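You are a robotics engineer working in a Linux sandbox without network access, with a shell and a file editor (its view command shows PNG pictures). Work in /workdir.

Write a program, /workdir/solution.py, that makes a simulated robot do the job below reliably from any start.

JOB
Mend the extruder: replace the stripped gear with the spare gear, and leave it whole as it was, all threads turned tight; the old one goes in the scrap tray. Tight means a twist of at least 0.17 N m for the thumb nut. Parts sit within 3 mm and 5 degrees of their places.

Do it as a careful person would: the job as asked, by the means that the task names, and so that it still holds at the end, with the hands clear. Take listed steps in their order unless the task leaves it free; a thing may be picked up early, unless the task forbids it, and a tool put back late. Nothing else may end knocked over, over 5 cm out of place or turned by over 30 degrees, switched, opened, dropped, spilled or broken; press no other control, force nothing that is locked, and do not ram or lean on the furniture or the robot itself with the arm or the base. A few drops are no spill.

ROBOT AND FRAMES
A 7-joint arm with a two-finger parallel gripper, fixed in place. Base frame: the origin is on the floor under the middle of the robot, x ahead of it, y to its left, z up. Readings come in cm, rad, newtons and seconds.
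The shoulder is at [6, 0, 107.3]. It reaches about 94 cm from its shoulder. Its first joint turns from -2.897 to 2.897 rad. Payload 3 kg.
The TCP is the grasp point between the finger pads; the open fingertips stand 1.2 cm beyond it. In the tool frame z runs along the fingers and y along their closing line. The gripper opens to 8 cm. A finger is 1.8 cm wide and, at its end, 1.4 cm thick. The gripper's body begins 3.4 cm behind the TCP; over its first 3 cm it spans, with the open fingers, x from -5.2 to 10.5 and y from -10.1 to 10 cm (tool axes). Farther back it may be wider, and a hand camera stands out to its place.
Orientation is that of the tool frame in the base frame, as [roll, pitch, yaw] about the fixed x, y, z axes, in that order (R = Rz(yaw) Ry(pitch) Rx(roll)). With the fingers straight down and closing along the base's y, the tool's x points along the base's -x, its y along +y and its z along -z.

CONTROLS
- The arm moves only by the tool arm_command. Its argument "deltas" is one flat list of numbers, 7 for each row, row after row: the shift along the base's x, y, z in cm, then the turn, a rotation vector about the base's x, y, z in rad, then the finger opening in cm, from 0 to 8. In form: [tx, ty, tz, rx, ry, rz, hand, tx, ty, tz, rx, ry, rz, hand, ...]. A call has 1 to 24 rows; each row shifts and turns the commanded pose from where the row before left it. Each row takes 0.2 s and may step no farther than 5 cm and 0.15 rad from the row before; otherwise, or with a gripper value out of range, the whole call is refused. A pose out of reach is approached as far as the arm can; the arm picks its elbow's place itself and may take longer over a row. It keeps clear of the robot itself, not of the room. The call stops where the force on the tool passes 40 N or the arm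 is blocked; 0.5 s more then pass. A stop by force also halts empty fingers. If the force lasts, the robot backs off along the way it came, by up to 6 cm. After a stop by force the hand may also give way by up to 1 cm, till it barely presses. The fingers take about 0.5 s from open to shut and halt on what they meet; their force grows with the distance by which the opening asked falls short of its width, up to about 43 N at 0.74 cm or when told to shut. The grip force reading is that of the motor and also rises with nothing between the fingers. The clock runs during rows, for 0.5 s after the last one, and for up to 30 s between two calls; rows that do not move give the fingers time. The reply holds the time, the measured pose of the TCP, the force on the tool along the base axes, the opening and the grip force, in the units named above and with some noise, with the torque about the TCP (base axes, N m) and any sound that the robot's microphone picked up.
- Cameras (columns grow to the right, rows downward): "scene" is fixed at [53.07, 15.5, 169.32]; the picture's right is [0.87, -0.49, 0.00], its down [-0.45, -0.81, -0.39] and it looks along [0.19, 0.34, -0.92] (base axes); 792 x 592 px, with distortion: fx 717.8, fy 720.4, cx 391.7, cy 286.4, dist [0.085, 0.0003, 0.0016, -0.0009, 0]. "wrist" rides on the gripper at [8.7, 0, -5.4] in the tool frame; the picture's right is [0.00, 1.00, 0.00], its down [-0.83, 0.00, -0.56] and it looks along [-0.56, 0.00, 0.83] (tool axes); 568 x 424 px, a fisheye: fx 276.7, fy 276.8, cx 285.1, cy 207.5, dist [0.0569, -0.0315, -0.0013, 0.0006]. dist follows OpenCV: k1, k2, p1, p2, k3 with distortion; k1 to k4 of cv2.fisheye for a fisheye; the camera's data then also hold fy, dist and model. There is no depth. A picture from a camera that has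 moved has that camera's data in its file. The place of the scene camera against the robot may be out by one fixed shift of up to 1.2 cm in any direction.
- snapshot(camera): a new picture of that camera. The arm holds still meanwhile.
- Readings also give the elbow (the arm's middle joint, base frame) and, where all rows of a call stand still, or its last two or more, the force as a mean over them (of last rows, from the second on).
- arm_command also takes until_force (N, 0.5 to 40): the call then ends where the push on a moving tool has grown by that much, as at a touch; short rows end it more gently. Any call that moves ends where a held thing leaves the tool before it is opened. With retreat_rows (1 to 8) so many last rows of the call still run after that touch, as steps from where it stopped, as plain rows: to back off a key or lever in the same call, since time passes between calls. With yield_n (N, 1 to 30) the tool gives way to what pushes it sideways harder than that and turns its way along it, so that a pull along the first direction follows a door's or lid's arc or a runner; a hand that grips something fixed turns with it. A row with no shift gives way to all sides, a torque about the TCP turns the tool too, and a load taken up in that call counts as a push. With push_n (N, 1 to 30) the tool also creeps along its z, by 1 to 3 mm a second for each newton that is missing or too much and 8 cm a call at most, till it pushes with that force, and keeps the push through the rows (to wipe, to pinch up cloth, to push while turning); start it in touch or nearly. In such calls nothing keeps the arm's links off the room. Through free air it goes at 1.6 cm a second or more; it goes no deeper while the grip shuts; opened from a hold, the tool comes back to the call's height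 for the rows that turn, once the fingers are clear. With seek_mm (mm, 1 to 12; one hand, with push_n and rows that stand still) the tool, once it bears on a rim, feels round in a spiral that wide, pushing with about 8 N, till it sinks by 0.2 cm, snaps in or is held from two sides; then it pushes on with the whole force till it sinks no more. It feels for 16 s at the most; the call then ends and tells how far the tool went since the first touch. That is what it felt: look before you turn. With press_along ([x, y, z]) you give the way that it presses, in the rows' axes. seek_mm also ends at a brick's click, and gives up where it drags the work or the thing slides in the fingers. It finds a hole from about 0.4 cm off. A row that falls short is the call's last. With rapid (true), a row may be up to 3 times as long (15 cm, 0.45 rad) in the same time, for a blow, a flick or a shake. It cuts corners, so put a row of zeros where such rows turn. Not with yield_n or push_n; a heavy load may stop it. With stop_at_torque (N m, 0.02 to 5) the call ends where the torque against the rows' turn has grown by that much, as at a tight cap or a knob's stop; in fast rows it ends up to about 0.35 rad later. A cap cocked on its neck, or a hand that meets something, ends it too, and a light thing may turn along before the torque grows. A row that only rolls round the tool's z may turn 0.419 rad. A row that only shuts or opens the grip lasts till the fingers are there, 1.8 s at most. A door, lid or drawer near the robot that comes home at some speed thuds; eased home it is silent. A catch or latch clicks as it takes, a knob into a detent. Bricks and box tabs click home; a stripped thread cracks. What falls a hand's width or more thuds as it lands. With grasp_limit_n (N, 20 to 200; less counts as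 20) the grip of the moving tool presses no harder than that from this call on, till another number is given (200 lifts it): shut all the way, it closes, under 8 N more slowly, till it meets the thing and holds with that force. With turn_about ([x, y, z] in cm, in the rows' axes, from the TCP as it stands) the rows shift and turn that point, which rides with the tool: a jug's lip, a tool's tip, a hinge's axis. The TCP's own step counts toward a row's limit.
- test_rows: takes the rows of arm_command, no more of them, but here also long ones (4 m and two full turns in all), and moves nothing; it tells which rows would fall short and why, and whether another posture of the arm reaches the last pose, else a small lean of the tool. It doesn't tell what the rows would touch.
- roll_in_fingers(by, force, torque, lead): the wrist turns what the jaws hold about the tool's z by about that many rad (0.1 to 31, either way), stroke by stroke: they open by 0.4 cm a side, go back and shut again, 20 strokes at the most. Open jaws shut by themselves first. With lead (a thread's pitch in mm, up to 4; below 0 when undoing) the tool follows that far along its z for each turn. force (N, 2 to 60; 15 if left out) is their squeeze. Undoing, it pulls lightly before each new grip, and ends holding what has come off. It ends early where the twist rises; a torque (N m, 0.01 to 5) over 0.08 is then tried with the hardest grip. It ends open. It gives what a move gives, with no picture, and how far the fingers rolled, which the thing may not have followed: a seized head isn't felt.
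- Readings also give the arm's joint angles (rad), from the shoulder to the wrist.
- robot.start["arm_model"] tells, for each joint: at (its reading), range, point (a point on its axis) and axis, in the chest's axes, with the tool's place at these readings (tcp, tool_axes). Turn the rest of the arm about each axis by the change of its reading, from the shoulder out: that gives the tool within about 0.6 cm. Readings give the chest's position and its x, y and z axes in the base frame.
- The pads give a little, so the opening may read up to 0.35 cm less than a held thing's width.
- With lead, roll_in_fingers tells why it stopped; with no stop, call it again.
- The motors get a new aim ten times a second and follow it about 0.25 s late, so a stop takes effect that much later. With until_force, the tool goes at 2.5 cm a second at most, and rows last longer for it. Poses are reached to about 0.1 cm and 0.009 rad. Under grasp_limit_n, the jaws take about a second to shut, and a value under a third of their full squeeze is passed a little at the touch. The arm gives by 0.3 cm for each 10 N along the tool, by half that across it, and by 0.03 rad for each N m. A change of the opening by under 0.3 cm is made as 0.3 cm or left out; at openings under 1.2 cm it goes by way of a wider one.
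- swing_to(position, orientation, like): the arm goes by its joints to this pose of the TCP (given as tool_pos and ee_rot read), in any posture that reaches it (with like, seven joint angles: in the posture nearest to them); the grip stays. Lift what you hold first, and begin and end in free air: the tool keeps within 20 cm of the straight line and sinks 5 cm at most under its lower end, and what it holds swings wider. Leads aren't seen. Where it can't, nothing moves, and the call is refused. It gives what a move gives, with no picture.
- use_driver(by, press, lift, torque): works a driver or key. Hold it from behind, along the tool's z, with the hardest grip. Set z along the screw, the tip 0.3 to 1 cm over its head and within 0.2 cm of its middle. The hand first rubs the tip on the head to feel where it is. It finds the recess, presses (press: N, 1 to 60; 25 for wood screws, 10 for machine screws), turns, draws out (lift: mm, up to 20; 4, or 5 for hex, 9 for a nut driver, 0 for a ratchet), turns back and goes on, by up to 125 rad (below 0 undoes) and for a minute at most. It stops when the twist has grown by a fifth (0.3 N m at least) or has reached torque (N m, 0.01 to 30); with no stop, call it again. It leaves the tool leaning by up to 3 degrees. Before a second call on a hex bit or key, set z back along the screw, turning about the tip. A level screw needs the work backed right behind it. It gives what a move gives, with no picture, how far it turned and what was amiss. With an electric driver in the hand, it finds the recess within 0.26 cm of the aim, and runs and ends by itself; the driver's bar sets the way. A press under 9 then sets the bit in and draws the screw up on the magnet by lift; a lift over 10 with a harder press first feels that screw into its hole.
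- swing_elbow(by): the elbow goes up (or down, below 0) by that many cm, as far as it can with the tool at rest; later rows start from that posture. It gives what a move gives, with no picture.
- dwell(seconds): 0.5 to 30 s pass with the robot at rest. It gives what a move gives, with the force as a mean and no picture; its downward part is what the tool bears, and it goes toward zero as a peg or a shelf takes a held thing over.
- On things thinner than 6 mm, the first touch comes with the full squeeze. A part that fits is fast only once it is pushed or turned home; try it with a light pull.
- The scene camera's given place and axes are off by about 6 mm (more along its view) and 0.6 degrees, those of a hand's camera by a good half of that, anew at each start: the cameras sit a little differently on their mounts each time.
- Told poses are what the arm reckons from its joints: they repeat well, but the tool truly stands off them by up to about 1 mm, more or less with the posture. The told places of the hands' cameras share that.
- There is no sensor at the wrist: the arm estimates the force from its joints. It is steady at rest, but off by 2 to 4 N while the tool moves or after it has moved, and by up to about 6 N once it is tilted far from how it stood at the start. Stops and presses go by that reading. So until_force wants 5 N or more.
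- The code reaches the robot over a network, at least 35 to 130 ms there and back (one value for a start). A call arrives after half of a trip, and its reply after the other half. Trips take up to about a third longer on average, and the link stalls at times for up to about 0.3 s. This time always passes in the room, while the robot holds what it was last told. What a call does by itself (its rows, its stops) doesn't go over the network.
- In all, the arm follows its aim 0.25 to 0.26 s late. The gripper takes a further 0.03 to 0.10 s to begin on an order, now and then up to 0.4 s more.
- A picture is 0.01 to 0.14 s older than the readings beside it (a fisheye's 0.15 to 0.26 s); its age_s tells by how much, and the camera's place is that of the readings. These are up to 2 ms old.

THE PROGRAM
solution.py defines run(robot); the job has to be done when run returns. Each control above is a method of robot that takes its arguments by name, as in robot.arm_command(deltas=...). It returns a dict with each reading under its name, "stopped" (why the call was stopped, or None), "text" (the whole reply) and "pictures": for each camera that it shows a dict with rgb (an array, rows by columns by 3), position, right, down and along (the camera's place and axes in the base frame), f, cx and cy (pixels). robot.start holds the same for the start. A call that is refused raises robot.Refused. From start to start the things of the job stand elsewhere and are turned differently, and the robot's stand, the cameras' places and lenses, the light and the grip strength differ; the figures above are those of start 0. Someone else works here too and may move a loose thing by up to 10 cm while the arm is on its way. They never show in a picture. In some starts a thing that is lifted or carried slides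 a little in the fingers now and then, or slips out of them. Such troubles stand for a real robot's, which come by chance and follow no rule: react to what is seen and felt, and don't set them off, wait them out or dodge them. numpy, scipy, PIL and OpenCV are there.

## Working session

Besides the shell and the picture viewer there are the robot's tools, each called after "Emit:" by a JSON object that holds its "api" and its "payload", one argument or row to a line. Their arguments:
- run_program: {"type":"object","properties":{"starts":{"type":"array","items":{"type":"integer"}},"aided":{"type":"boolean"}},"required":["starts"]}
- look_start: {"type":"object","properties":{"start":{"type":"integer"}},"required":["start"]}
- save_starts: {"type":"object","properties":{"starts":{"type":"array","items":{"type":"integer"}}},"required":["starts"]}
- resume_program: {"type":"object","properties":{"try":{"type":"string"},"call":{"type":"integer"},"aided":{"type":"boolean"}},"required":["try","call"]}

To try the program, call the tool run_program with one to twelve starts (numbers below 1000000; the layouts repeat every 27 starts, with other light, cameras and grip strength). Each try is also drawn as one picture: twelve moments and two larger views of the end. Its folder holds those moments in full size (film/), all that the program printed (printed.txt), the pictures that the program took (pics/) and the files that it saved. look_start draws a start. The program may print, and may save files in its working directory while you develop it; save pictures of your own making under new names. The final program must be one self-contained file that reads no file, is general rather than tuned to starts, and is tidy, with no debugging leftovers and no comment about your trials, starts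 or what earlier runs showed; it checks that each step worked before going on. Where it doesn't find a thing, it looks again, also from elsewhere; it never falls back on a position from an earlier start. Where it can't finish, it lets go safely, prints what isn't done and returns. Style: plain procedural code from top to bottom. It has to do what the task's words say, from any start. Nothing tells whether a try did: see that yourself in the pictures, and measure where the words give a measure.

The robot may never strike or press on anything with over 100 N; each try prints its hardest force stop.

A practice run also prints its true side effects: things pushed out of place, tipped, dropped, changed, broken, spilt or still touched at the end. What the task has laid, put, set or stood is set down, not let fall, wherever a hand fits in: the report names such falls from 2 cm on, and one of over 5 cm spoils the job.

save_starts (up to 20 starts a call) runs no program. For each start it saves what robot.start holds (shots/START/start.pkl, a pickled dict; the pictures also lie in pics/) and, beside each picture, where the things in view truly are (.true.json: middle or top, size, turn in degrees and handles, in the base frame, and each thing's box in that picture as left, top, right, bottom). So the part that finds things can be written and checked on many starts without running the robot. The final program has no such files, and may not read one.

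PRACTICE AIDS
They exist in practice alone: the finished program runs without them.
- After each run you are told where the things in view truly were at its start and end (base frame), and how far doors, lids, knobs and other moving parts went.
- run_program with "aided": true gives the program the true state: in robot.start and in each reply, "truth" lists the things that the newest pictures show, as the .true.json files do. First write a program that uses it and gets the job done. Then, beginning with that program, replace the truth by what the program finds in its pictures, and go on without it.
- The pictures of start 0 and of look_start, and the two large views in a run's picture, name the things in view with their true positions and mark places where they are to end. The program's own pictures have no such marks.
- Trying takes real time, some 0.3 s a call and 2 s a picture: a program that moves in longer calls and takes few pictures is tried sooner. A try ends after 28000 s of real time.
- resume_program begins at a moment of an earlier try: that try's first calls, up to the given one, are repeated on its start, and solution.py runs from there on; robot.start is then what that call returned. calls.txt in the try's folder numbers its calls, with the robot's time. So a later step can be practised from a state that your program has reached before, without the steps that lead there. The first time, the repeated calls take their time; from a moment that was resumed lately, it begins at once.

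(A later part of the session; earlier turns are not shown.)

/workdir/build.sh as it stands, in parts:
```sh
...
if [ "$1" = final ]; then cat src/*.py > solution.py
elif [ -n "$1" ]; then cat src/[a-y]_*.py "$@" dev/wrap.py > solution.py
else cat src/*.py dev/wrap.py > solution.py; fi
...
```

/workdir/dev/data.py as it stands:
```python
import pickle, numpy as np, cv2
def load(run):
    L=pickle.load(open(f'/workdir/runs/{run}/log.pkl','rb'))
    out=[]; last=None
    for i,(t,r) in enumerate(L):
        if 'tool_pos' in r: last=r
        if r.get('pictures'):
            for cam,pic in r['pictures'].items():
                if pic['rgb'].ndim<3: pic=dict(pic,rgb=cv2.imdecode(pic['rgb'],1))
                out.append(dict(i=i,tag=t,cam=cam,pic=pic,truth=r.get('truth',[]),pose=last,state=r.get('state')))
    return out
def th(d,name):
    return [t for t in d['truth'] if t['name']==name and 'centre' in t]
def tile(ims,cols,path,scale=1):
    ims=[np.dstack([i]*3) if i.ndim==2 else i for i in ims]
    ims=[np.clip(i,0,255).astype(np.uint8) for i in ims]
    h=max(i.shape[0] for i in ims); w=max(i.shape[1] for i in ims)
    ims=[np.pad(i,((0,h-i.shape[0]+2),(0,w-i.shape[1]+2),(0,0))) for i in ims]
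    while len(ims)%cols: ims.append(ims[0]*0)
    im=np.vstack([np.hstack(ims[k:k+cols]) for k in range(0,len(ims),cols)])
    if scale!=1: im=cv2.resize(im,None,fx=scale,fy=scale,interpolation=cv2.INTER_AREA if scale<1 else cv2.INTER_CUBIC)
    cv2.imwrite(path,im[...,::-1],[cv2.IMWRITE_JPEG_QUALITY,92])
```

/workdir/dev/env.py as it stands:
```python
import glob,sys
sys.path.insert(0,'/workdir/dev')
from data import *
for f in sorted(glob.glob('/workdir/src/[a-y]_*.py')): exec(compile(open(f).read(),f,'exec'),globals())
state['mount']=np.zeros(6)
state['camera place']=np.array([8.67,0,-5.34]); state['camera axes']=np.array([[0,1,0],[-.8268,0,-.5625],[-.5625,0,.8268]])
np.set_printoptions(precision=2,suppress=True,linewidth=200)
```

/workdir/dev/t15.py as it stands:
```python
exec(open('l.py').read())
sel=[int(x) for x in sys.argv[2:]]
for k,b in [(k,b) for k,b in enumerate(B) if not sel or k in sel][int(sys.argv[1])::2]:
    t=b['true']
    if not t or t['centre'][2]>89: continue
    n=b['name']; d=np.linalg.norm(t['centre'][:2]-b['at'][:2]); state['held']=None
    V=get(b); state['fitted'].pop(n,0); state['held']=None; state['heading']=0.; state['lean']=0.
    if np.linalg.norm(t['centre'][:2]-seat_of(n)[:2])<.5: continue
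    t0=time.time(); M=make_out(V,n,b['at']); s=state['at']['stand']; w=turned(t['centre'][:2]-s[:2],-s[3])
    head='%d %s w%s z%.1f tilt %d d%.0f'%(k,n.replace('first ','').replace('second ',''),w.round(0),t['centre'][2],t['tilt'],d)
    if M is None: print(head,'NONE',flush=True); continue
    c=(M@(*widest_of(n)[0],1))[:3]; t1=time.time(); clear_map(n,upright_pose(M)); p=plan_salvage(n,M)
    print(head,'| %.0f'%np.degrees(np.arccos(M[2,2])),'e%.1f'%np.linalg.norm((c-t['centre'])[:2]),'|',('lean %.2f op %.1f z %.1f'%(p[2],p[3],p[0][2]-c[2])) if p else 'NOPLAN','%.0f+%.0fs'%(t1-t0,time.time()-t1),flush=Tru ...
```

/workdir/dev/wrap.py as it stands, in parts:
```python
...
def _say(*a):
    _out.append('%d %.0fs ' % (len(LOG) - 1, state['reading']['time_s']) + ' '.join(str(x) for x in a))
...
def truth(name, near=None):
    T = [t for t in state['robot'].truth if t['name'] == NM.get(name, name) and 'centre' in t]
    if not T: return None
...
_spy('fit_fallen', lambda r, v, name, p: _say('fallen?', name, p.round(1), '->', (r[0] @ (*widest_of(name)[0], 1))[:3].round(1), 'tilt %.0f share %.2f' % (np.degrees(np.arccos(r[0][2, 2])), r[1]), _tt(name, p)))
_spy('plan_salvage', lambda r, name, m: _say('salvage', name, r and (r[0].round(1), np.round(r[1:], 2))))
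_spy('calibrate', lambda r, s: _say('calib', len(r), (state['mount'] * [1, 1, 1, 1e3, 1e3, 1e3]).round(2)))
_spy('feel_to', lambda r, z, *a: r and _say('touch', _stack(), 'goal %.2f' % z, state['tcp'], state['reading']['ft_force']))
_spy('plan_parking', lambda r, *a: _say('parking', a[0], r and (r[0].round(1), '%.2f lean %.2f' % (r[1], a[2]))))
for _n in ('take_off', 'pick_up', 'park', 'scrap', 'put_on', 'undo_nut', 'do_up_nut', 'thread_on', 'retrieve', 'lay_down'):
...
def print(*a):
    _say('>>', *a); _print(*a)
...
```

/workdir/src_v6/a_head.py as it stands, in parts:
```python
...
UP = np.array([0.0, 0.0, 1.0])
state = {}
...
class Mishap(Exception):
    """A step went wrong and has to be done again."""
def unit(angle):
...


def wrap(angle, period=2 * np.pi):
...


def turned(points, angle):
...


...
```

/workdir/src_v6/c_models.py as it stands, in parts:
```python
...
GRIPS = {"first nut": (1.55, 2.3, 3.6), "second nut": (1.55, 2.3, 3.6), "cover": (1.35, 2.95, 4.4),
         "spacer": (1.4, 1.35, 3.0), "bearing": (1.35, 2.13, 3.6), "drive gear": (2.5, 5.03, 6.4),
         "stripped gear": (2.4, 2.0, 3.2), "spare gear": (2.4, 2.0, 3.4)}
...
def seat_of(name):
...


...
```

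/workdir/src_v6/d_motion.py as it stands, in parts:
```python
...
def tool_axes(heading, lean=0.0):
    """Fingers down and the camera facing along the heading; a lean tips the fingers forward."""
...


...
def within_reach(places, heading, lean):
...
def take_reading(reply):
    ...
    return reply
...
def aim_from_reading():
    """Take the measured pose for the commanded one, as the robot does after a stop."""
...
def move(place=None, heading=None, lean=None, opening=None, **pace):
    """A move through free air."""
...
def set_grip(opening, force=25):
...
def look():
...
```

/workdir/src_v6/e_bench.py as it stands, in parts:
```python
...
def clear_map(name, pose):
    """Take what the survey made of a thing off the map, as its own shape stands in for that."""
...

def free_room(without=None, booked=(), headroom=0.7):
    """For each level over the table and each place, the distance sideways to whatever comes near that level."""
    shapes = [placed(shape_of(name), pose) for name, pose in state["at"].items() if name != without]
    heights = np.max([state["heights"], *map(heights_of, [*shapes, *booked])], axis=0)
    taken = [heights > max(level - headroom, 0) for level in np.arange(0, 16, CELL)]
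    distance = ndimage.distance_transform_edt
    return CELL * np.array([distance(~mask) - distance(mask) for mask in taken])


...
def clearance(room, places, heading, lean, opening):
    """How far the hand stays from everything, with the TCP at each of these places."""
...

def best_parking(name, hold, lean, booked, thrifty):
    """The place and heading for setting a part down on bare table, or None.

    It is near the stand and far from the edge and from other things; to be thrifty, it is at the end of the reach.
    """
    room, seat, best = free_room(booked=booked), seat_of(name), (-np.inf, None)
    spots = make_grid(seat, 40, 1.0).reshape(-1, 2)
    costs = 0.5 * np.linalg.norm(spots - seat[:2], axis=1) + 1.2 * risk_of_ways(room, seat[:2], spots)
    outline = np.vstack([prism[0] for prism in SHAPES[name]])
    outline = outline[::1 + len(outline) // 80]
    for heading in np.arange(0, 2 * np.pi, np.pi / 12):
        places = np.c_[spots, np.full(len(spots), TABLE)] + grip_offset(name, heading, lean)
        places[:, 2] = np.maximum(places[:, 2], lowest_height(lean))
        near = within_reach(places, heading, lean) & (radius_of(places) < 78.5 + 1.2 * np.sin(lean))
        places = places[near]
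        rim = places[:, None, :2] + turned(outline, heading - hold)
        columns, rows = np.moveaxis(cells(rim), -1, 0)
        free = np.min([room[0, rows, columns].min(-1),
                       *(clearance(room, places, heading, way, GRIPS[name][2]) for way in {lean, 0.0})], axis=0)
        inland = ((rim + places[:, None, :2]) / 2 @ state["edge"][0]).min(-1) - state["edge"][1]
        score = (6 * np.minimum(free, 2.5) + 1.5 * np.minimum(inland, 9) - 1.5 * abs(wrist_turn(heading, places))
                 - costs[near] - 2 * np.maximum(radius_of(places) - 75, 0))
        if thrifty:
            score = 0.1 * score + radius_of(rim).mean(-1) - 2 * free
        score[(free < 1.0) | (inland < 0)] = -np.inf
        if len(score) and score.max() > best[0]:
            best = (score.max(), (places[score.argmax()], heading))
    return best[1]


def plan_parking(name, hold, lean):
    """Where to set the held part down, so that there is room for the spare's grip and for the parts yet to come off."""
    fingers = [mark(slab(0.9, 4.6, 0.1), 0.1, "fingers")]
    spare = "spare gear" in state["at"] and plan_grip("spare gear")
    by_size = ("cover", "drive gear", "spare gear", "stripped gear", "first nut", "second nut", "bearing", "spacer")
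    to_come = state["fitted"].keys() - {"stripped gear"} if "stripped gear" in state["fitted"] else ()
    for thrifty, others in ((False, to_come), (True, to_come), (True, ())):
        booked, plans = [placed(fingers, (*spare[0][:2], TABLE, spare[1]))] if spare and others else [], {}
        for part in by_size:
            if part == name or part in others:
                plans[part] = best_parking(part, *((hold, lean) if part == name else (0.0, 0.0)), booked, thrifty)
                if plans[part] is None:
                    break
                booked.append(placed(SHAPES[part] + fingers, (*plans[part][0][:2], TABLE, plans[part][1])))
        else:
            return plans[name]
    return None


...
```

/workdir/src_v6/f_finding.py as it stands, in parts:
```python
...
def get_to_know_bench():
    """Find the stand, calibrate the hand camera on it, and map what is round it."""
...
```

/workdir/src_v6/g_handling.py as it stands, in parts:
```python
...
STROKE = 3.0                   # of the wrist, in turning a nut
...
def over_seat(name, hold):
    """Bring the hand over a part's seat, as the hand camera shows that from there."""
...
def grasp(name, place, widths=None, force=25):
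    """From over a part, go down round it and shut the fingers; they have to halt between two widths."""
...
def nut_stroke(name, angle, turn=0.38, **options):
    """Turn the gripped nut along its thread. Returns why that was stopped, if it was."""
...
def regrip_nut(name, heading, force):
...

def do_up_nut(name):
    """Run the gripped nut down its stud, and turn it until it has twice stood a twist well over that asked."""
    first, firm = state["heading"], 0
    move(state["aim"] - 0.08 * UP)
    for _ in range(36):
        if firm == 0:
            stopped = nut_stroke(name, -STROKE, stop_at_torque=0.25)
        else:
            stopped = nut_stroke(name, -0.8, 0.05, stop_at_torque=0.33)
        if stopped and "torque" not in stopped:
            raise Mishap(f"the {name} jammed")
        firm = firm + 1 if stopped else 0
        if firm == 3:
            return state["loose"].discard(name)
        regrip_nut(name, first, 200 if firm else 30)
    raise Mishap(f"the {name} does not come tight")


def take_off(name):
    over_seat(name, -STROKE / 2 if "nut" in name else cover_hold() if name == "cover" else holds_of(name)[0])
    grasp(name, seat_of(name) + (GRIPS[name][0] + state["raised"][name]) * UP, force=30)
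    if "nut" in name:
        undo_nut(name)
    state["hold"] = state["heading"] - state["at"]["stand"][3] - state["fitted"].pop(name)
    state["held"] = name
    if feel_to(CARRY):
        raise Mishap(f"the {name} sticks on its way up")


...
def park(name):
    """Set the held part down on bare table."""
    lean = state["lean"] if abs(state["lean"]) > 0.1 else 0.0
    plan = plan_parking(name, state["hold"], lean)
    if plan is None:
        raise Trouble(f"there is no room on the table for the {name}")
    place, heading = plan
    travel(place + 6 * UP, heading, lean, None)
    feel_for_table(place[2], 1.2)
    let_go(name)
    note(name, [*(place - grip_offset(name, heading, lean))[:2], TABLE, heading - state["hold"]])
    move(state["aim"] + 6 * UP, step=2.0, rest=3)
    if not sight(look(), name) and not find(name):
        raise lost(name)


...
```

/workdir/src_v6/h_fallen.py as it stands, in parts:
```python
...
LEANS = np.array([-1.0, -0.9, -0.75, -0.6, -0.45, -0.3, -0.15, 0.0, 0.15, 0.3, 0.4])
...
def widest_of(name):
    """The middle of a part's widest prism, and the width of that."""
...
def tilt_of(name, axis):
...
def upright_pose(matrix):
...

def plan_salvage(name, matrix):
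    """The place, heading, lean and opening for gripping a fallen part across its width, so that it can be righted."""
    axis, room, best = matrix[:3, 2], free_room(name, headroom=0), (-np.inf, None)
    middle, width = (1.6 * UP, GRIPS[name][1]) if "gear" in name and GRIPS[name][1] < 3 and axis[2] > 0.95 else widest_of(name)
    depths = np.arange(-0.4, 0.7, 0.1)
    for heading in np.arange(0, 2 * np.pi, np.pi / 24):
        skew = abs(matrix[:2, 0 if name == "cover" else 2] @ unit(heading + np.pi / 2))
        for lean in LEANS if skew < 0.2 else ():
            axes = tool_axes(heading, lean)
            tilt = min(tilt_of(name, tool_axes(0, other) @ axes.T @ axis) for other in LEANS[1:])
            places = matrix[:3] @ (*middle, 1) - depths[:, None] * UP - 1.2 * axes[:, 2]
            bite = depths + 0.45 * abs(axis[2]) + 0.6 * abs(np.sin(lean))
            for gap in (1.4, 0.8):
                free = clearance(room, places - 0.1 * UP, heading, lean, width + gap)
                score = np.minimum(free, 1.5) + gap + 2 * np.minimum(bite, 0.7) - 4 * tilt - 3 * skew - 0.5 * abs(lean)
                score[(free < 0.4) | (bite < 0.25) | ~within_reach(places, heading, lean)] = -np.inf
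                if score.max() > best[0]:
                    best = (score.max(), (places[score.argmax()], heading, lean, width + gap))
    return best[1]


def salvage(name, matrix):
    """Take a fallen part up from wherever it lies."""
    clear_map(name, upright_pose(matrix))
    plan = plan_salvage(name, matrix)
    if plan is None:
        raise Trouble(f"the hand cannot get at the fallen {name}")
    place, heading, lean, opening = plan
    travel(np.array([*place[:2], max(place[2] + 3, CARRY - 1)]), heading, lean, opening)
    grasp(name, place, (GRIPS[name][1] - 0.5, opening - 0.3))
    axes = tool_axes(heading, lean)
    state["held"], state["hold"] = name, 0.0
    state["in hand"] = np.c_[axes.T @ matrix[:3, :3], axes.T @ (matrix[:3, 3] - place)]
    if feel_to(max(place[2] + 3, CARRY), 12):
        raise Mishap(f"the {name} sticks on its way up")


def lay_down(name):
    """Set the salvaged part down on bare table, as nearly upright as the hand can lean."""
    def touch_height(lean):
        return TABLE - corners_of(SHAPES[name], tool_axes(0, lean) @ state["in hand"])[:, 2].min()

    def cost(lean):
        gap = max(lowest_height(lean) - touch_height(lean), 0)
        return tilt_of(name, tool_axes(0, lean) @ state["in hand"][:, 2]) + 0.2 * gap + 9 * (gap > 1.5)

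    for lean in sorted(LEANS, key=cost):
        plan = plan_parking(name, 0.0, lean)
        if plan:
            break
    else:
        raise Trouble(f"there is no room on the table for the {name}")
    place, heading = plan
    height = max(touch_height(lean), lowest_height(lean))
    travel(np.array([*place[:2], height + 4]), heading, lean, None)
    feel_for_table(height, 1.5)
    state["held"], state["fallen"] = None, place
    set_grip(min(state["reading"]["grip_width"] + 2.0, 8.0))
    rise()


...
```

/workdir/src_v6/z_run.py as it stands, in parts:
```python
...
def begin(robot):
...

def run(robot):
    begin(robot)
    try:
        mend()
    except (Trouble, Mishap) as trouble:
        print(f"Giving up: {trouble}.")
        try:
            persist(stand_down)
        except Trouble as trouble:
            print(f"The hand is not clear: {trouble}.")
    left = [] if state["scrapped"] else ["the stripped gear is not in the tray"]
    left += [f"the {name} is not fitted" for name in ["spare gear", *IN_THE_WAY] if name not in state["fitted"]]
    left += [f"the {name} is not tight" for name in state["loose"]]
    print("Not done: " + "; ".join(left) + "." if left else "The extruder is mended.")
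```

View /tmp/o.png

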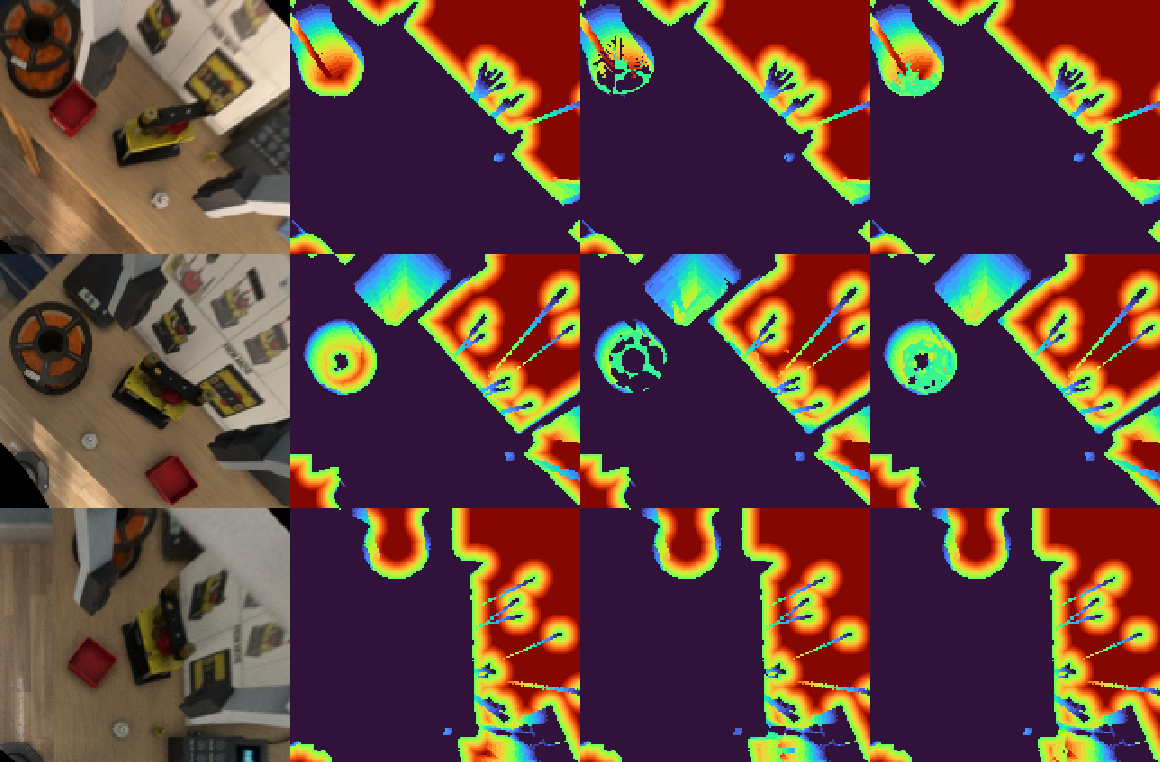

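```bash
cd /workdir/dev && cat > t19.py <<'EOF'
exec(open('env.py').read())
for run in sys.argv[1:]:
    L=pickle.load(open(f'/workdir/runs/{run}/log.pkl','rb'))
    for n in ('second nut','first nut'):
        I=[i for i,(t,r) in enumerate(L) if f'put_on:{n}/do_up_nut/nut_stroke' in t]
        if not I: continue
        pic=[r for t,r in L[:I[0]] if r.get('pictures')][-1]; st=pic['state']['at']['stand']
        q=max([q for q in pic['truth'] if q['name']=='thumb nut' and 'centre' in q],key=lambda q:q['centre'][2])
        yaw=lambda r:r['ee_rot'][2]
        turns=[wrap(yaw(L[i][1])-yaw(L[i-1][1])) for i in I]
        print(run[9:],n[:3],'yaw at put-on %4.0f'%np.degrees(wrap(np.radians(q['yaw'])-st[3])),'turns to stop %.2f'%(-sum(turns[:-2])/2/np.pi),'=> end %4.0f'%np.degrees(wrap(np.radians(q['yaw'])-st[3]+sum(turns))),'last',np.round(turns[-2:],2),'Mz',[L[i][1]['torque'][2] for i in I[-4:]], 'stops',''.join('x' if L[i][1]['stopped'] else '.' for i in I))
EOF
python3 t19.py 016_start{82,84,87,88,89,91,92,93,96,97,100}; grep -h -B12 'cover has to be' ../runs/016_start{87,96}/trace.txt | grep -v 'park' | cut -c1-150
```

```text
82 sec yaw at put-on   81 turns to stop 6.06 => end   35 last [-0.2  -0.25] Mz [-0.07, 0.0, -0.12, -0.12] stops .........x...xxx
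82 fir yaw at put-on   71 turns to stop 6.08 => end   13 last [-0.44 -0.05] Mz [0.02, -0.11, -0.02, -0.13] stops ............xxx
84 sec yaw at put-on  129 turns to stop 6.29 => end   -6 last [-0.01 -0.5 ] Mz [0.21, 0.0, 0.16, 0.26] stops ....x........x.xxx
84 fir yaw at put-on   73 turns to stop 6.87 => end  118 last [-0.02 -0.03] Mz [0.13, 0.12, 0.05, 0.14] stops x.............xx..xxx
87 sec yaw at put-on  130 turns to stop 6.03 => end   75 last [-0.36 -0.4 ] Mz [-0.08, 0.11, -0.12, 0.1] stops ............xxx
87 fir yaw at put-on   80 turns to stop 6.08 => end   27 last [-0.29 -0.16] Mz [-0.02, 0.23, -0.05, -0.35] stops ......x......xxx
88 sec yaw at put-on  109 turns to stop 6.01 => end   89 last [-0.12 -0.13] Mz [-0.23, -0.2, -0.25, -0.42] stops ............xxx
88 fir yaw at put-on   76 turns to stop 6.05 => end   24 last [-0.26 -0.32] Mz [-0.16, -0.3, -0.38, -0.42] stops ............xxx
89 sec yaw at put-on  133 turns to stop 6.74 => end -140 last [-0.02 -0.11] Mz [-0.11, 0.13, -0.36, -0.07] stops ....x..........xxx
89 fir yaw at put-on   61 turns to stop 6.85 => end   68 last [-0.42 -0.38] Mz [-0.04, -0.21, -0.17, -0.28] stops ..x............xxx
91 sec yaw at put-on   71 turns to stop 6.03 => end   32 last [-0.29 -0.21] Mz [0.03, 0.03, -0.22, -0.1] stops ............xxx
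91 fir yaw at put-on   90 turns to stop 6.04 => end   67 last [-0.04 -0.1 ] Mz [-0.24, -0.08, -0.22, -0.05] stops ........x....xxx
92 sec yaw at put-on  122 turns to stop 6.08 => end   70 last [-0.06 -0.31] Mz [-0.07, 0.14, -0.24, -0.12] stops .x..........xx.xxx
92 fir yaw at put-on   57 turns to stop 6.56 => end -154 last [-0.09 -0.05] Mz [0.16, 0.02, -0.01, -0.04] stops .x..x...........xxx
93 sec yaw at put-on  112 turns to stop 6.07 => end   57 last [-0.29 -0.26] Mz [0.11, -0.05, -0.05, -0.21] stops ..x.......x...xxx
93 fir yaw at put-on   54 turns to stop 6.17 => end  -10 last [-0.02 -0.03] Mz [0.09, 0.02, -0.13, 0.01] stops ............x.xxx
96 sec yaw at put-on -142 turns to stop 6.16 => end  154 last [-0.04 -0.05] Mz [0.15, 0.21, -0.04, -0.09] stops ............xx.xxx
96 fir yaw at put-on   63 turns to stop 6.24 => end  -48 last [-0.2  -0.23] Mz [0.01, 0.15, -0.04, 0.04] stops ....x.........xxx
97 sec yaw at put-on   74 turns to stop 5.96 => end   61 last [-0.36 -0.14] Mz [0.06, 0.04, -0.26, -0.09] stops ..x.x........x..xxx
97 fir yaw at put-on   91 turns to stop 6.04 => end   57 last [-0.16 -0.16] Mz [0.03, -0.09, -0.25, -0.14] stops .....x.x.....x...xxx
100 sec yaw at put-on   66 turns to stop 6.11 => end   -1 last [-0.24 -0.22] Mz [0.26, 0.27, 0.04, 0.03] stops ............xxx
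100 fir yaw at put-on   76 turns to stop 5.99 => end   33 last [-0.68 -0.15] Mz [0.26, 0.12, -0.06, -0.2] stops ..x..x........x.x.xxx
415 790s touch put_on:cover/thread_on goal 85.75 [51.64 47.84 86.77] [2.1, -0.7, 0.1]
419 795s touch put_on:cover/thread_on goal 85.75 [51.65 47.83 86.76] [1.2, -0.2, -0.8]
423 799s touch put_on:cover/thread_on goal 85.75 [51.63 47.83 87.17] [4.8, -1.2, -0.3]
427 804s touch put_on:cover/thread_on goal 85.75 [51.57 47.8  87.19] [4.3, -0.8, 0.7]
431 809s touch put_on:cover/thread_on goal 85.75 [51.56 47.77 86.76] [3.4, -0.5, 0.0]
435 813s touch put_on:cover/thread_on goal 85.75 [51.67 47.78 86.77] [1.9, -1.5, -0.5]
439 818s touch put_on:cover/thread_on goal 85.75 [51.57 47.77 87.2 ] [7.0, -0.2, -2.6]
440 819s done thread_on cover  [51.55 47.75 87.47] 
452 842s sight cover OK z 84 share 0.86 [45.55 63.78 76.    1.57] err [-0.02  0.05] yaw -0.0 tilt 0.0
452 842s >> Trying again: the cover has to be gripped anew.
--
467 926s sight stand OK z 91 share 0.70 [41.09 64.85 76.    5.49] err [-0.03 -0.1 ] yaw 0.5 tilt 0.0
473 937s touch put_on:spacer/thread_on goal 84.30 [40.55 65.39 85.02] [0.4, 0.3, 0.3]
473 937s done thread_on spacer 0.0 [40.55 65.39 85.02] 
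476 940s onseat spacer 1 0 share 0.48 TRUE [40.5, 65.4, 84.3] foot 83.6 tilt 0
476 940s done put_on spacer  [40.48 65.37 90.96] 
480 946s sight cover OK z 91 share 0.83 [52.85 54.11 76.    4.74] err [-0.03  0.04] yaw 0.6 tilt 0.0
487 958s sight cover OK z 84 share 0.82 [52.94 54.1  76.    4.74] err [ 0.   -0.04] yaw 0.6 tilt 0.0
493 968s done pick_up cover  [52.85 53.93 77.68] 
506 998s sight cover OK z 84 share 0.77 [26.94 59.86 76.   -3.14] err [0.04 0.06] yaw 0.3 tilt 0.0
506 998s >> Trying again: the cover has to be gripped anew.
```

```bash
cd /workdir && python3 - <<'EOF'
def sub(path, old, new, count=1):
    s=open(path).read()
    assert old in s, (path, old)
    open(path,'w').write(s.replace(old,new,count))
def between(path, a, b, new):
    s=open(path).read(); i=s.index(a); j=s.index(b,i) if b else len(s)
    open(path,'w').write(s[:i]+new+s[j:])
g='src/g_handling.py'
between(g,'def do_up_nut(name):','def take_off','''def do_up_nut(name):
    """Run the gripped nut down its stud, and turn it until it has twice stood a twist well over that asked.

    The torque reading is noisy, so a stop counts only once the nut has been turned down the whole thread.
    """
    first, firm = state["heading"], 0
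    move(state["aim"] - 0.08 * UP)
    for _ in range(40):
        if firm == 0:
            stopped = nut_stroke(name, -STROKE, stop_at_torque=0.25)
        else:
            stopped = nut_stroke(name, -0.8, 0.05, stop_at_torque=0.33)
        if stopped and "torque" not in stopped:
            raise Mishap(f"the {name} jammed")
        firm = firm + 1 if stopped and state["raised"][name] < 0.005 else 0
        if firm == 3:
            return state["loose"].discard(name)
        regrip_nut(name, first, 200 if firm else 30)
    raise Mishap(f"the {name} does not come tight")


''')
EOF
cat > dev/e12.py <<'EOF'
exec(open('/dev/null').read())
EOF
python3 - <<'EOF'
z=open('/workdir/src/z_run.py').read()
open('/workdir/dev/e12.py','w').write(z[:z.index('def run(robot)')]+'''
def ang(name, label):
    set_grip(3.6); move(state['aim'] + 3 * UP, rest=2); look()
    T = state['robot'].truth; s = [t for t in T if t['name'] == 'extruder stand' and 'centre' in t][0]; t = truth(name, seat_of(name))
    out.append('%s %.0f' % (label, np.degrees(wrap(t[3] - np.radians(s['yaw'])))))
def grip(name, hold, force=30):
    over_seat(name, hold); grasp(name, seat_of(name) + (GRIPS[name][0] + state['raised'][name]) * UP, force=force)
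def roll(name, torque, force):
    grip(name, 0.0, 20); r = take_reading(state['robot'].roll_in_fingers(by=4.0, torque=torque, force=force, lead=1.0)); aim_from_reading()
    state['opening'] = r['grip_width']; _say('roll', r['text'][-330:].replace('\\n', ' | ')); state['raised'][name] = 0; ang(name, 'roll%.2f' % torque)
out = []
def run(robot):
    begin(robot); get_to_know_bench()
    for name in ('first nut', 'second nut'):
        del out[:]
        grip(name, -1.5); nut_stroke(name, 2.0); ang(name, 'undone')
        grip(name, 1.5); do_up_nut(name); ang(name, 'mine')
        if name == 'first nut':
            grip(name, -1.5); nut_stroke(name, 1.0); ang(name, 'undone')
            for tq in (0.05, 0.12, 0.18, 0.25, 0.4): roll(name, tq, 15)
        else:
            for f in (20, 30, 200):
                grip(name, -1.5, 200); nut_stroke(name, 0.8); ang(name, 'undone')
                grip(name, 1.5, f); nut_stroke(name, -1.6, 0.1); ang(name, 'slip@%d(%.0fN)' % (f, state['reading']['finger_force']))
        print(name, ', '.join(out))
''')
EOF
./build.sh dev/e12.py
```

```text
1646 solution.py
```

Emit:
{"api": "run_program", "payload": {
  "starts": [88,82,97],
  "aided": true
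}}

```text
start 88: the program ran to its end; ended at 480 s after 272 calls; force stops 0; side effects: none; picture: runs/017_start88/film.png
truly, at the start (base frame, cm): extruder stand middle [52.6, 41.2, 81.5], turned -28.0 degrees; motor pinion middle [49.2, 42.9, 82.5], turned -28.0 degrees; spare gear middle [68.7, 37.6, 77.0], turned 31.0 degrees; drive gear middle [54.8, 40.0, 82.8], turned -28.0 degrees; gear cover middle [52.6, 41.2, 85.5], turned -28.0 degrees; thumb nut middle [46.9, 44.2, 86.6], turned -28.0 degrees; thumb nut middle [58.2, 38.2, 86.6], turned -28.0 degrees; stripped gear middle [51.9, 41.5, 82.6], turned -28.0 degrees; scrap tray top [39.6, 52.3, 76.4], turned -45.0 degrees; scrap tray middle [39.6, 52.3, 77.2], turned -45.0 degrees
truly, at the end (base frame, cm): extruder stand middle [52.5, 41.0, 81.5], turned -28.0 degrees; motor pinion middle [49.2, 42.8, 82.5], turned -28.0 degrees; spare gear middle [68.7, 37.6, 77.0], turned 31.0 degrees; drive gear middle [54.8, 39.8, 82.8], turned -28.0 degrees; gear cover middle [52.5, 41.0, 85.5], turned -28.0 degrees; thumb nut middle [46.9, 44.0, 86.6], turned -41.0 degrees; thumb nut middle [58.2, 38.0, 86.6], turned -43.0 degrees; stripped gear middle [51.8, 41.4, 82.6], turned -28.0 degrees; scrap tray top [39.6, 52.3, 76.4], turned -45.0 degrees; scrap tray middle [39.6, 52.3, 77.2], turned -45.0 degrees; bed up button middle [84.0, 42.1, 81.2], slid to -0.0 (shut 0.0, open 0.2); bed down button middle [86.2, 39.9, 81.2], slid to -0.0 (shut 0.0, open 0.2); home button middle [87.3, 45.4, 81.2], slid to -0.0 (shut 0.0, open 0.2); motors free button middle [88.5, 37.7, 81.2], slid to -0.0 (shut 0.0, open 0.2); heat button middle [89.5, 43.2, 81.2], slid to -0.0 (shut 0.0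, open 0.2); stop button middle [90.7, 35.5, 81.2], slid to -0.0 (shut 0.0, open 0.2)
truly, parts that move: kitchen scale tare button slides from 0 (shut) to 2 (open) mm: -0 at the start, -0 to -0 on the way, -0 at the end; bed up button slides from 0 (shut) to 2 (open) mm: -0 at the start, -0 to -0 on the way, -0 at the end; bed down button slides from 0 (shut) to 2 (open) mm: -0 at the start, -0 to -0 on the way, -0 at the end; motors free button slides from 0 (shut) to 2 (open) mm: -0 at the start, -0 to -0 on the way, -0 at the end; stop button slides from 0 (shut) to 2 (open) mm: -0 at the start, -0 to -0 on the way, -0 at the end; fan dial turns from -60 (shut) to 60 (open) degrees: -60 at the start, -60 to -60 on the way, -60 at the end; file dial turns from -30 (shut) to 30 (open) degrees: -30 at the start, -30 to -30 on the way, -30 at the end; home button slides from 0 (shut) to 2 (open) mm: -0 at the start, -0 to -0 on the way, -0 at the end
first nut undone 115, mine -12, undone -12, roll0.05 -12, roll0.12 -12, roll0.18 -12, roll0.25 -13, roll0.40 -13
second nut undone 108, mine -14, undone 32, slip@20(22N) -4, undone 41, slip@30(28N) -8, undone 38, slip@200(44N) -15
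real 800 cpu 62 sim 480 calls 273

start 82: the program ran to its end; ended at 535 s after 276 calls; force stops 0; side effects: none; picture: runs/017_start82/film.png
truly, at the start (base frame, cm): extruder stand middle [50.6, 49.6, 81.5], turned -23.0 degrees; motor pinion middle [47.1, 51.1, 82.5], turned -23.0 degrees; spare gear middle [62.1, 24.0, 77.0], turned 65.0 degrees; drive gear middle [52.9, 48.6, 82.8], turned -23.0 degrees; gear cover middle [50.6, 49.6, 85.5], turned -23.0 degrees; thumb nut middle [44.7, 52.2, 86.6], turned -23.0 degrees; thumb nut middle [56.5, 47.1, 86.6], turned -23.0 degrees; stripped gear middle [49.9, 50.0, 82.6], turned -23.0 degrees; scrap tray top [32.5, 59.4, 76.4], turned -45.0 degrees; scrap tray middle [32.5, 59.4, 77.2], turned -45.0 degrees; orange filament spool middle [24.0, 73.5, 79.1], turned -30.0 degrees
truly, at the end (base frame, cm): extruder stand middle [50.6, 49.6, 81.5], turned -24.0 degrees; motor pinion middle [47.1, 51.1, 82.5], turned -24.0 degrees; spare gear middle [62.1, 24.0, 77.0], turned 65.0 degrees; drive gear middle [52.9, 48.5, 82.8], turned -24.0 degrees; gear cover middle [50.6, 49.6, 85.5], turned -24.0 degrees; thumb nut middle [44.7, 52.1, 86.6], turned -36.0 degrees; thumb nut middle [56.4, 47.0, 86.6], turned -37.0 degrees; stripped gear middle [49.9, 49.9, 82.6], turned -24.0 degrees; scrap tray top [32.5, 59.4, 76.4], turned -45.0 degrees; tangled failed print middle [69.6, 47.1, 76.7], turned -45.0 degrees; bed up button middle [76.9, 49.2, 81.2], slid to -0.0 (shut 0.0, open 0.2); bed down button middle [79.1, 47.0, 81.2], slid to -0.0 (shut 0.0, open 0.2); home button middle [80.2, 52.5, 81.2], slid to -0.0 (shut 0.0, open 0.2); motors free button middle [81.4, 44.8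, 81.2], slid to -0.0 (shut 0.0, open 0.2); heat button middle [82.4, 50.3, 81.2], slid to -0.0 (shut 0.0, open 0.2); extruder leaflet middle [64.3, 74.4, 89.3], turned -41.0 degrees
truly, parts that move: kitchen scale tare button slides from 0 (shut) to 2 (open) mm: -0 at the start, -0 to -0 on the way, -0 at the end; bed down button slides from 0 (shut) to 2 (open) mm: -0 at the start, -0 to -0 on the way, -0 at the end; bed up button slides from 0 (shut) to 2 (open) mm: -0 at the start, -0 to -0 on the way, -0 at the end; motors free button slides from 0 (shut) to 2 (open) mm: -0 at the start, -0 to -0 on the way, -0 at the end; stop button slides from 0 (shut) to 2 (open) mm: -0 at the start, -0 to -0 on the way, -0 at the end; fan dial turns from -60 (shut) to 60 (open) degrees: -60 at the start, -60 to -60 on the way, -60 at the end; file dial turns from -30 (shut) to 30 (open) degrees: -30 at the start, -30 to -30 on the way, -30 at the end; home button slides from 0 (shut) to 2 (open) mm: -0 at the start, -0 to -0 on the way, -0 at the end
first nut undone 115, mine -12, undone 32, roll0.05 12, roll0.12 -6, roll0.18 -3, roll0.25 -8, roll0.40 -13
second nut undone 123, mine -12, undone 12, slip@20(20N) -6, undone 40, slip@30(26N) -9, undone 37, slip@200(35N) -13
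real 926 cpu 61 sim 535 calls 277

start 97: the program ran to its end; ended at 480 s after 271 calls; force stops 0; side effects: none; picture: runs/017_start97/film.png
truly, at the start (base frame, cm): extruder stand middle [60.0, 38.4, 81.5], turned -34.0 degrees; motor pinion middle [56.9, 40.5, 82.5], turned -34.0 degrees; spare gear middle [44.5, 26.7, 77.0], turned -10.0 degrees; drive gear middle [62.2, 36.9, 82.8], turned -34.0 degrees; gear cover middle [60.0, 38.4, 85.5], turned -34.0 degrees; thumb nut middle [54.7, 41.9, 86.6], turned -34.0 degrees; thumb nut middle [65.4, 34.8, 86.6], turned -34.0 degrees; stripped gear middle [59.4, 38.8, 82.6], turned -34.0 degrees; scrap tray top [66.2, 16.4, 76.4], turned 36.0 degrees; scrap tray middle [66.2, 16.4, 77.2], turned 36.0 degrees
truly, at the end (base frame, cm): extruder stand middle [60.0, 38.3, 81.5], turned -34.0 degrees; motor pinion middle [56.9, 40.4, 82.5], turned -34.0 degrees; drive gear middle [62.1, 36.9, 82.8], turned -34.0 degrees; gear cover middle [60.0, 38.3, 85.5], turned -34.0 degrees; thumb nut middle [54.7, 41.8, 86.6], turned -43.0 degrees; thumb nut middle [65.3, 34.7, 86.6], turned -48.0 degrees; stripped gear middle [59.4, 38.7, 82.6], turned -34.0 degrees; scrap tray top [66.2, 16.4, 76.4], turned 36.0 degrees; extruder leaflet middle [75.8, 50.4, 89.3], turned -48.0 degrees; scrap tray middle [66.2, 16.4, 77.2], turned 36.0 degrees; tangled failed print middle [80.3, 22.3, 76.7], turned -45.0 degrees; bed up button middle [87.5, 24.5, 81.2], slid to -0.0 (shut 0.0, open 0.2); home button middle [90.8, 27.7, 81.2], slid to -0.0 (shut 0.0, open 0.2); bed down button middle [89.8, 22.2, 81.2], slid to -0.0 (shut 0.0, open 0.2); heat button middle [93.0, 25.5, 81.2], slid to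 -0.0 (shut 0.0, open 0.2); motors free button middle [92.0, 20.0, 81.2], slid to -0.0 (shut 0.0, open 0.2)
truly, parts that move: kitchen scale tare button slides from 0 (shut) to 2 (open) mm: -0 at the start, -0 to -0 on the way, -0 at the end; bed up button slides from 0 (shut) to 2 (open) mm: -0 at the start, -0 to -0 on the way, -0 at the end; bed down button slides from 0 (shut) to 2 (open) mm: -0 at the start, -0 to -0 on the way, -0 at the end; motors free button slides from 0 (shut) to 2 (open) mm: -0 at the start, -0 to -0 on the way, -0 at the end; home button slides from 0 (shut) to 2 (open) mm: -0 at the start, -0 to -0 on the way, -0 at the end; stop button slides from 0 (shut) to 2 (open) mm: -0 at the start, -0 to -0 on the way, -0 at the end; heat button slides from 0 (shut) to 2 (open) mm: -0 at the start, -0 to -0 on the way, -0 at the end
first nut undone 115, mine -9, undone -9, roll0.05 -10, roll0.12 -9, roll0.18 -9, roll0.25 -9, roll0.40 -10
second nut undone 108, mine -12, undone 35, slip@20(22N) -6, undone 39, slip@30(26N) -8, undone 38, slip@200(43N) -14
real 793 cpu 64 sim 480 calls 272
```

```bash
cd /workdir && grep -h "heard" runs/016_*/trace.txt | cut -c1-40,100-220 | head; python3 - <<'EOF'
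def sub(path, old, new, count=1):
    s=open(path).read()
    assert old in s, (path, old)
    open(path,'w').write(s.replace(old,new,count))
def between(path, a, b, new):
    s=open(path).read(); i=s.index(a); j=s.index(b,i) if b else len(s)
    open(path,'w').write(s[:i]+new+s[j:])
e='src/e_bench.py'; g='src/g_handling.py'; h='src/h_fallen.py'
sub(e,'''def free_room(without=None, booked=(), headroom=0.7):''','''def free_room(without=None, booked=(), headroom=0.7, tallest=np.inf):''')
sub(e,'''np.max([state["heights"], *map''','''np.max([np.minimum(state["heights"], tallest), *map''')
sub(e,'def best_parking(name, hold, lean, booked, thrifty):','def best_parking(name, shift, lean, booked, thrifty):')
sub(e,'''    outline = outline[::1 + len(outline) // 80]
''','''    outline = outline[::1 + len(outline) // 80] + (shift, 0)
''')
sub(e,'turned(outline, heading - hold)','turned(outline, heading)')
sub(e,'''def plan_parking(name, hold, lean):
    """Where to set the held part down, so that there is room for the spare's grip and for the parts yet to come off."""''','''def plan_parking(name, lean, shift=0.0):
    """Where to set the held part down, so that there is room for the spare's grip and for the parts yet to come off.

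    The shift is how far the part's middle is ahead of the fingers.
    """''')
sub(e,'*((hold, lean) if part == name','*((shift, lean) if part == name')
sub(g,'plan_parking(name, state["hold"], lean)','plan_parking(name, lean)')
sub(g,'''    grasp(name, seat_of(name) + (GRIPS[name][0] + state["raised"][name]) * UP, force=30)
    if "nut" in name:''','''    grasp(name, seat_of(name) + (GRIPS[name][0] + state["raised"][name]) * UP, force=60 if "nut" in name else 30)
    if "nut" in name:''')
sub('dev/wrap.py',"(r[1], a[2])","(r[1], a[1])")
between(h,'def plan_salvage(','def salvage(','''def plan_salvage(name, matrix, room, margin):
    """The place, heading, lean and opening for gripping a fallen part across its width, so that it can be righted."""
    axis, best = matrix[:3, 2], (-np.inf, None)
    by_small_wheel = name in ("stripped gear", "spare gear") and axis[2] > 0.95
    middle, width = (1.6 * UP, GRIPS[name][1]) if by_small_wheel else widest_of(name)
    shifts, depths = np.reshape(np.meshgrid([-6.2, -3, 0, 3, 6.2] if name == "cover" else [0], np.arange(-0.4, 0.7, 0.1)), (2, -1))
    tips = matrix[:3] @ (*middle, 1) + shifts[:, None] * matrix[:3, 0] - depths[:, None] * UP
    for heading in np.arange(0, 2 * np.pi, np.pi / 24):
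        skew = abs(matrix[:2, 0 if name == "cover" else 2] @ unit(heading + np.pi / 2))
        for lean in LEANS if skew < 0.3 else ():
            axes = tool_axes(heading, lean)
            tilt = min(tilt_of(name, tool_axes(0, other) @ axes.T @ axis) for other in LEANS[1:])
            places = tips - 1.2 * axes[:, 2]
            bite = depths + 0.45 * abs(axis[2]) + 0.6 * abs(np.sin(lean))
            for gap in (1.4, 0.8):
                free = clearance(room, places - 0.1 * UP, heading, lean, width + gap)
                score = (np.minimum(free, 1.5) + gap + 2 * np.minimum(bite, 0.7)
                         - 4 * tilt - 4 * skew - 0.5 * abs(lean) - 0.1 * abs(shifts))
                score[(free < margin) | (bite < 0.25) | ~within_reach(places, heading, lean)] = -np.inf
                if score.max() > best[0]:
                    best = (score.max(), (places[score.argmax()], heading, lean, width + gap))
    return best[1]


''')
sub(h,'''    """Take a fallen part up from wherever it lies."""
    clear_map(name, upright_pose(matrix))
    plan = plan_salvage(name, matrix)
    if plan is None:
        raise''','''    """Take a fallen part up from wherever it lies.

    The map errs on the high side, so where it leaves no room the hand feels its way into less.
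    """
    clear_map(name, upright_pose(matrix))
    for tallest, margin in ((np.inf, 0.4), (7, 0.4), (7, -0.6), (2, -0.6)):
        plan = plan_salvage(name, matrix, free_room(name, headroom=0, tallest=tallest), margin)
        if plan:
            break
    else:
        raise''')
sub(h,'''        plan = plan_parking(name, 0.0, lean)
''','''        plan = plan_parking(name, lean, (tool_axes(0, lean) @ state["in hand"])[0, 3])
''')
sub(h,'''    state["held"], state["fallen"] = None, place
''','''    state["held"], state["fallen"] = None, place + tool_axes(heading, lean) @ state["in hand"][:, 3]
''')
sub('dev/wrap.py',"lambda r, name, m: _say('salvage', name,","lambda r, name, m, room, margin: _say('salvage', name, margin,")
sub('dev/t15.py',"p=plan_salvage(n,M)","""p=None
    for lv,(tl,mg) in enumerate(((np.inf, 0.4), (7, 0.4), (7, -0.6), (2, -0.6))):
        p=plan_salvage(n,M,free_room(n,headroom=0,tallest=tl),mg)
        if p: break""")
sub('dev/t15.py',"'lean %.2f op %.1f z %.1f'%(p[2]","'lean %.2f op %.1f z %.1f level %d'%(p[2]")
sub('dev/t15.py',"p[0][2]-c[2]))","p[0][2]-c[2],lv))")
EOF
./build.sh; cd dev; export OMP_NUM_THREADS=1 OPENBLAS_NUM_THREADS=1; S="30 40 57 60 81 90 95 7 8 67 72 91 89"; (python3 t15.py 0 $S > /tmp/a.txt 2>&1 & python3 t15.py 1 $S > /tmp/b.txt 2>&1; wait); cat /tmp/a.txt /tmp/b.txt | sort -n
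```

```text
123 302s !! park:second nut/travel/move ded pose is now the measured one {'heard': 'thud'}
1647 solution.py
7 stripped gear w[4. 1.] z84.6 tilt 90 d1 | 92 e0.6 | lean 0.40 op 5.6 z 0.6 level 0 6+0s
8 spare gear w[ 4. -1.] z83.9 tilt 98 d1 | 91 e0.9 | lean -1.00 op 5.6 z 0.4 level 0 8+0s
30 bearing w[4. 6.] z76.4 tilt 0 d2 | 1 e0.0 | lean 0.40 op 3.6 z 1.4 level 3 2+2s
40 cover w[-1.  8.] z76.4 tilt 0 d3 | 2 e0.1 | lean -0.60 op 4.4 z 1.2 level 2 6+1s
57 nut w[11. -0.] z76.7 tilt 0 d0 | 3 e0.2 | lean -0.90 op 3.8 z 1.1 level 2 2+1s
60 spacer w[ -5. -10.] z76.6 tilt 90 d0 | 91 e0.2 | NOPLAN 2+1s
67 drive gear w[2. 0.] z86.4 tilt 39 d1 | 43 e0.3 | lean -0.45 op 6.2 z 0.9 level 0 7+0s
72 spacer w[-2. -3.] z82.3 tilt 0 d1 | 1 e0.1 | lean -0.60 op 2.8 z 1.4 level 0 2+0s
81 cover w[-2. -9.] z76.4 tilt 0 d4 | 0 e0.1 | lean -0.45 op 4.4 z 1.4 level 0 6+0s
89 nut w[ 6. -6.] z77.2 tilt 58 d0 | 58 e0.1 | lean -0.75 op 3.8 z 0.8 level 0 2+0s
90 cover w[  1. -11.] z76.4 tilt 0 d5 | 2 e0.1 | lean -0.60 op 4.4 z 1.2 level 0 5+0s
91 spacer w[-2. -1.] z83.2 tilt 0 d1 | 2 e0.1 | lean -0.75 op 2.8 z 1.2 level 0 2+0s
95 spare gear w[-0. -6.] z77.4 tilt 138 d5 | 138 e0.3 | lean 0.40 op 5.0 z 0.9 level 0 4+0s
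```

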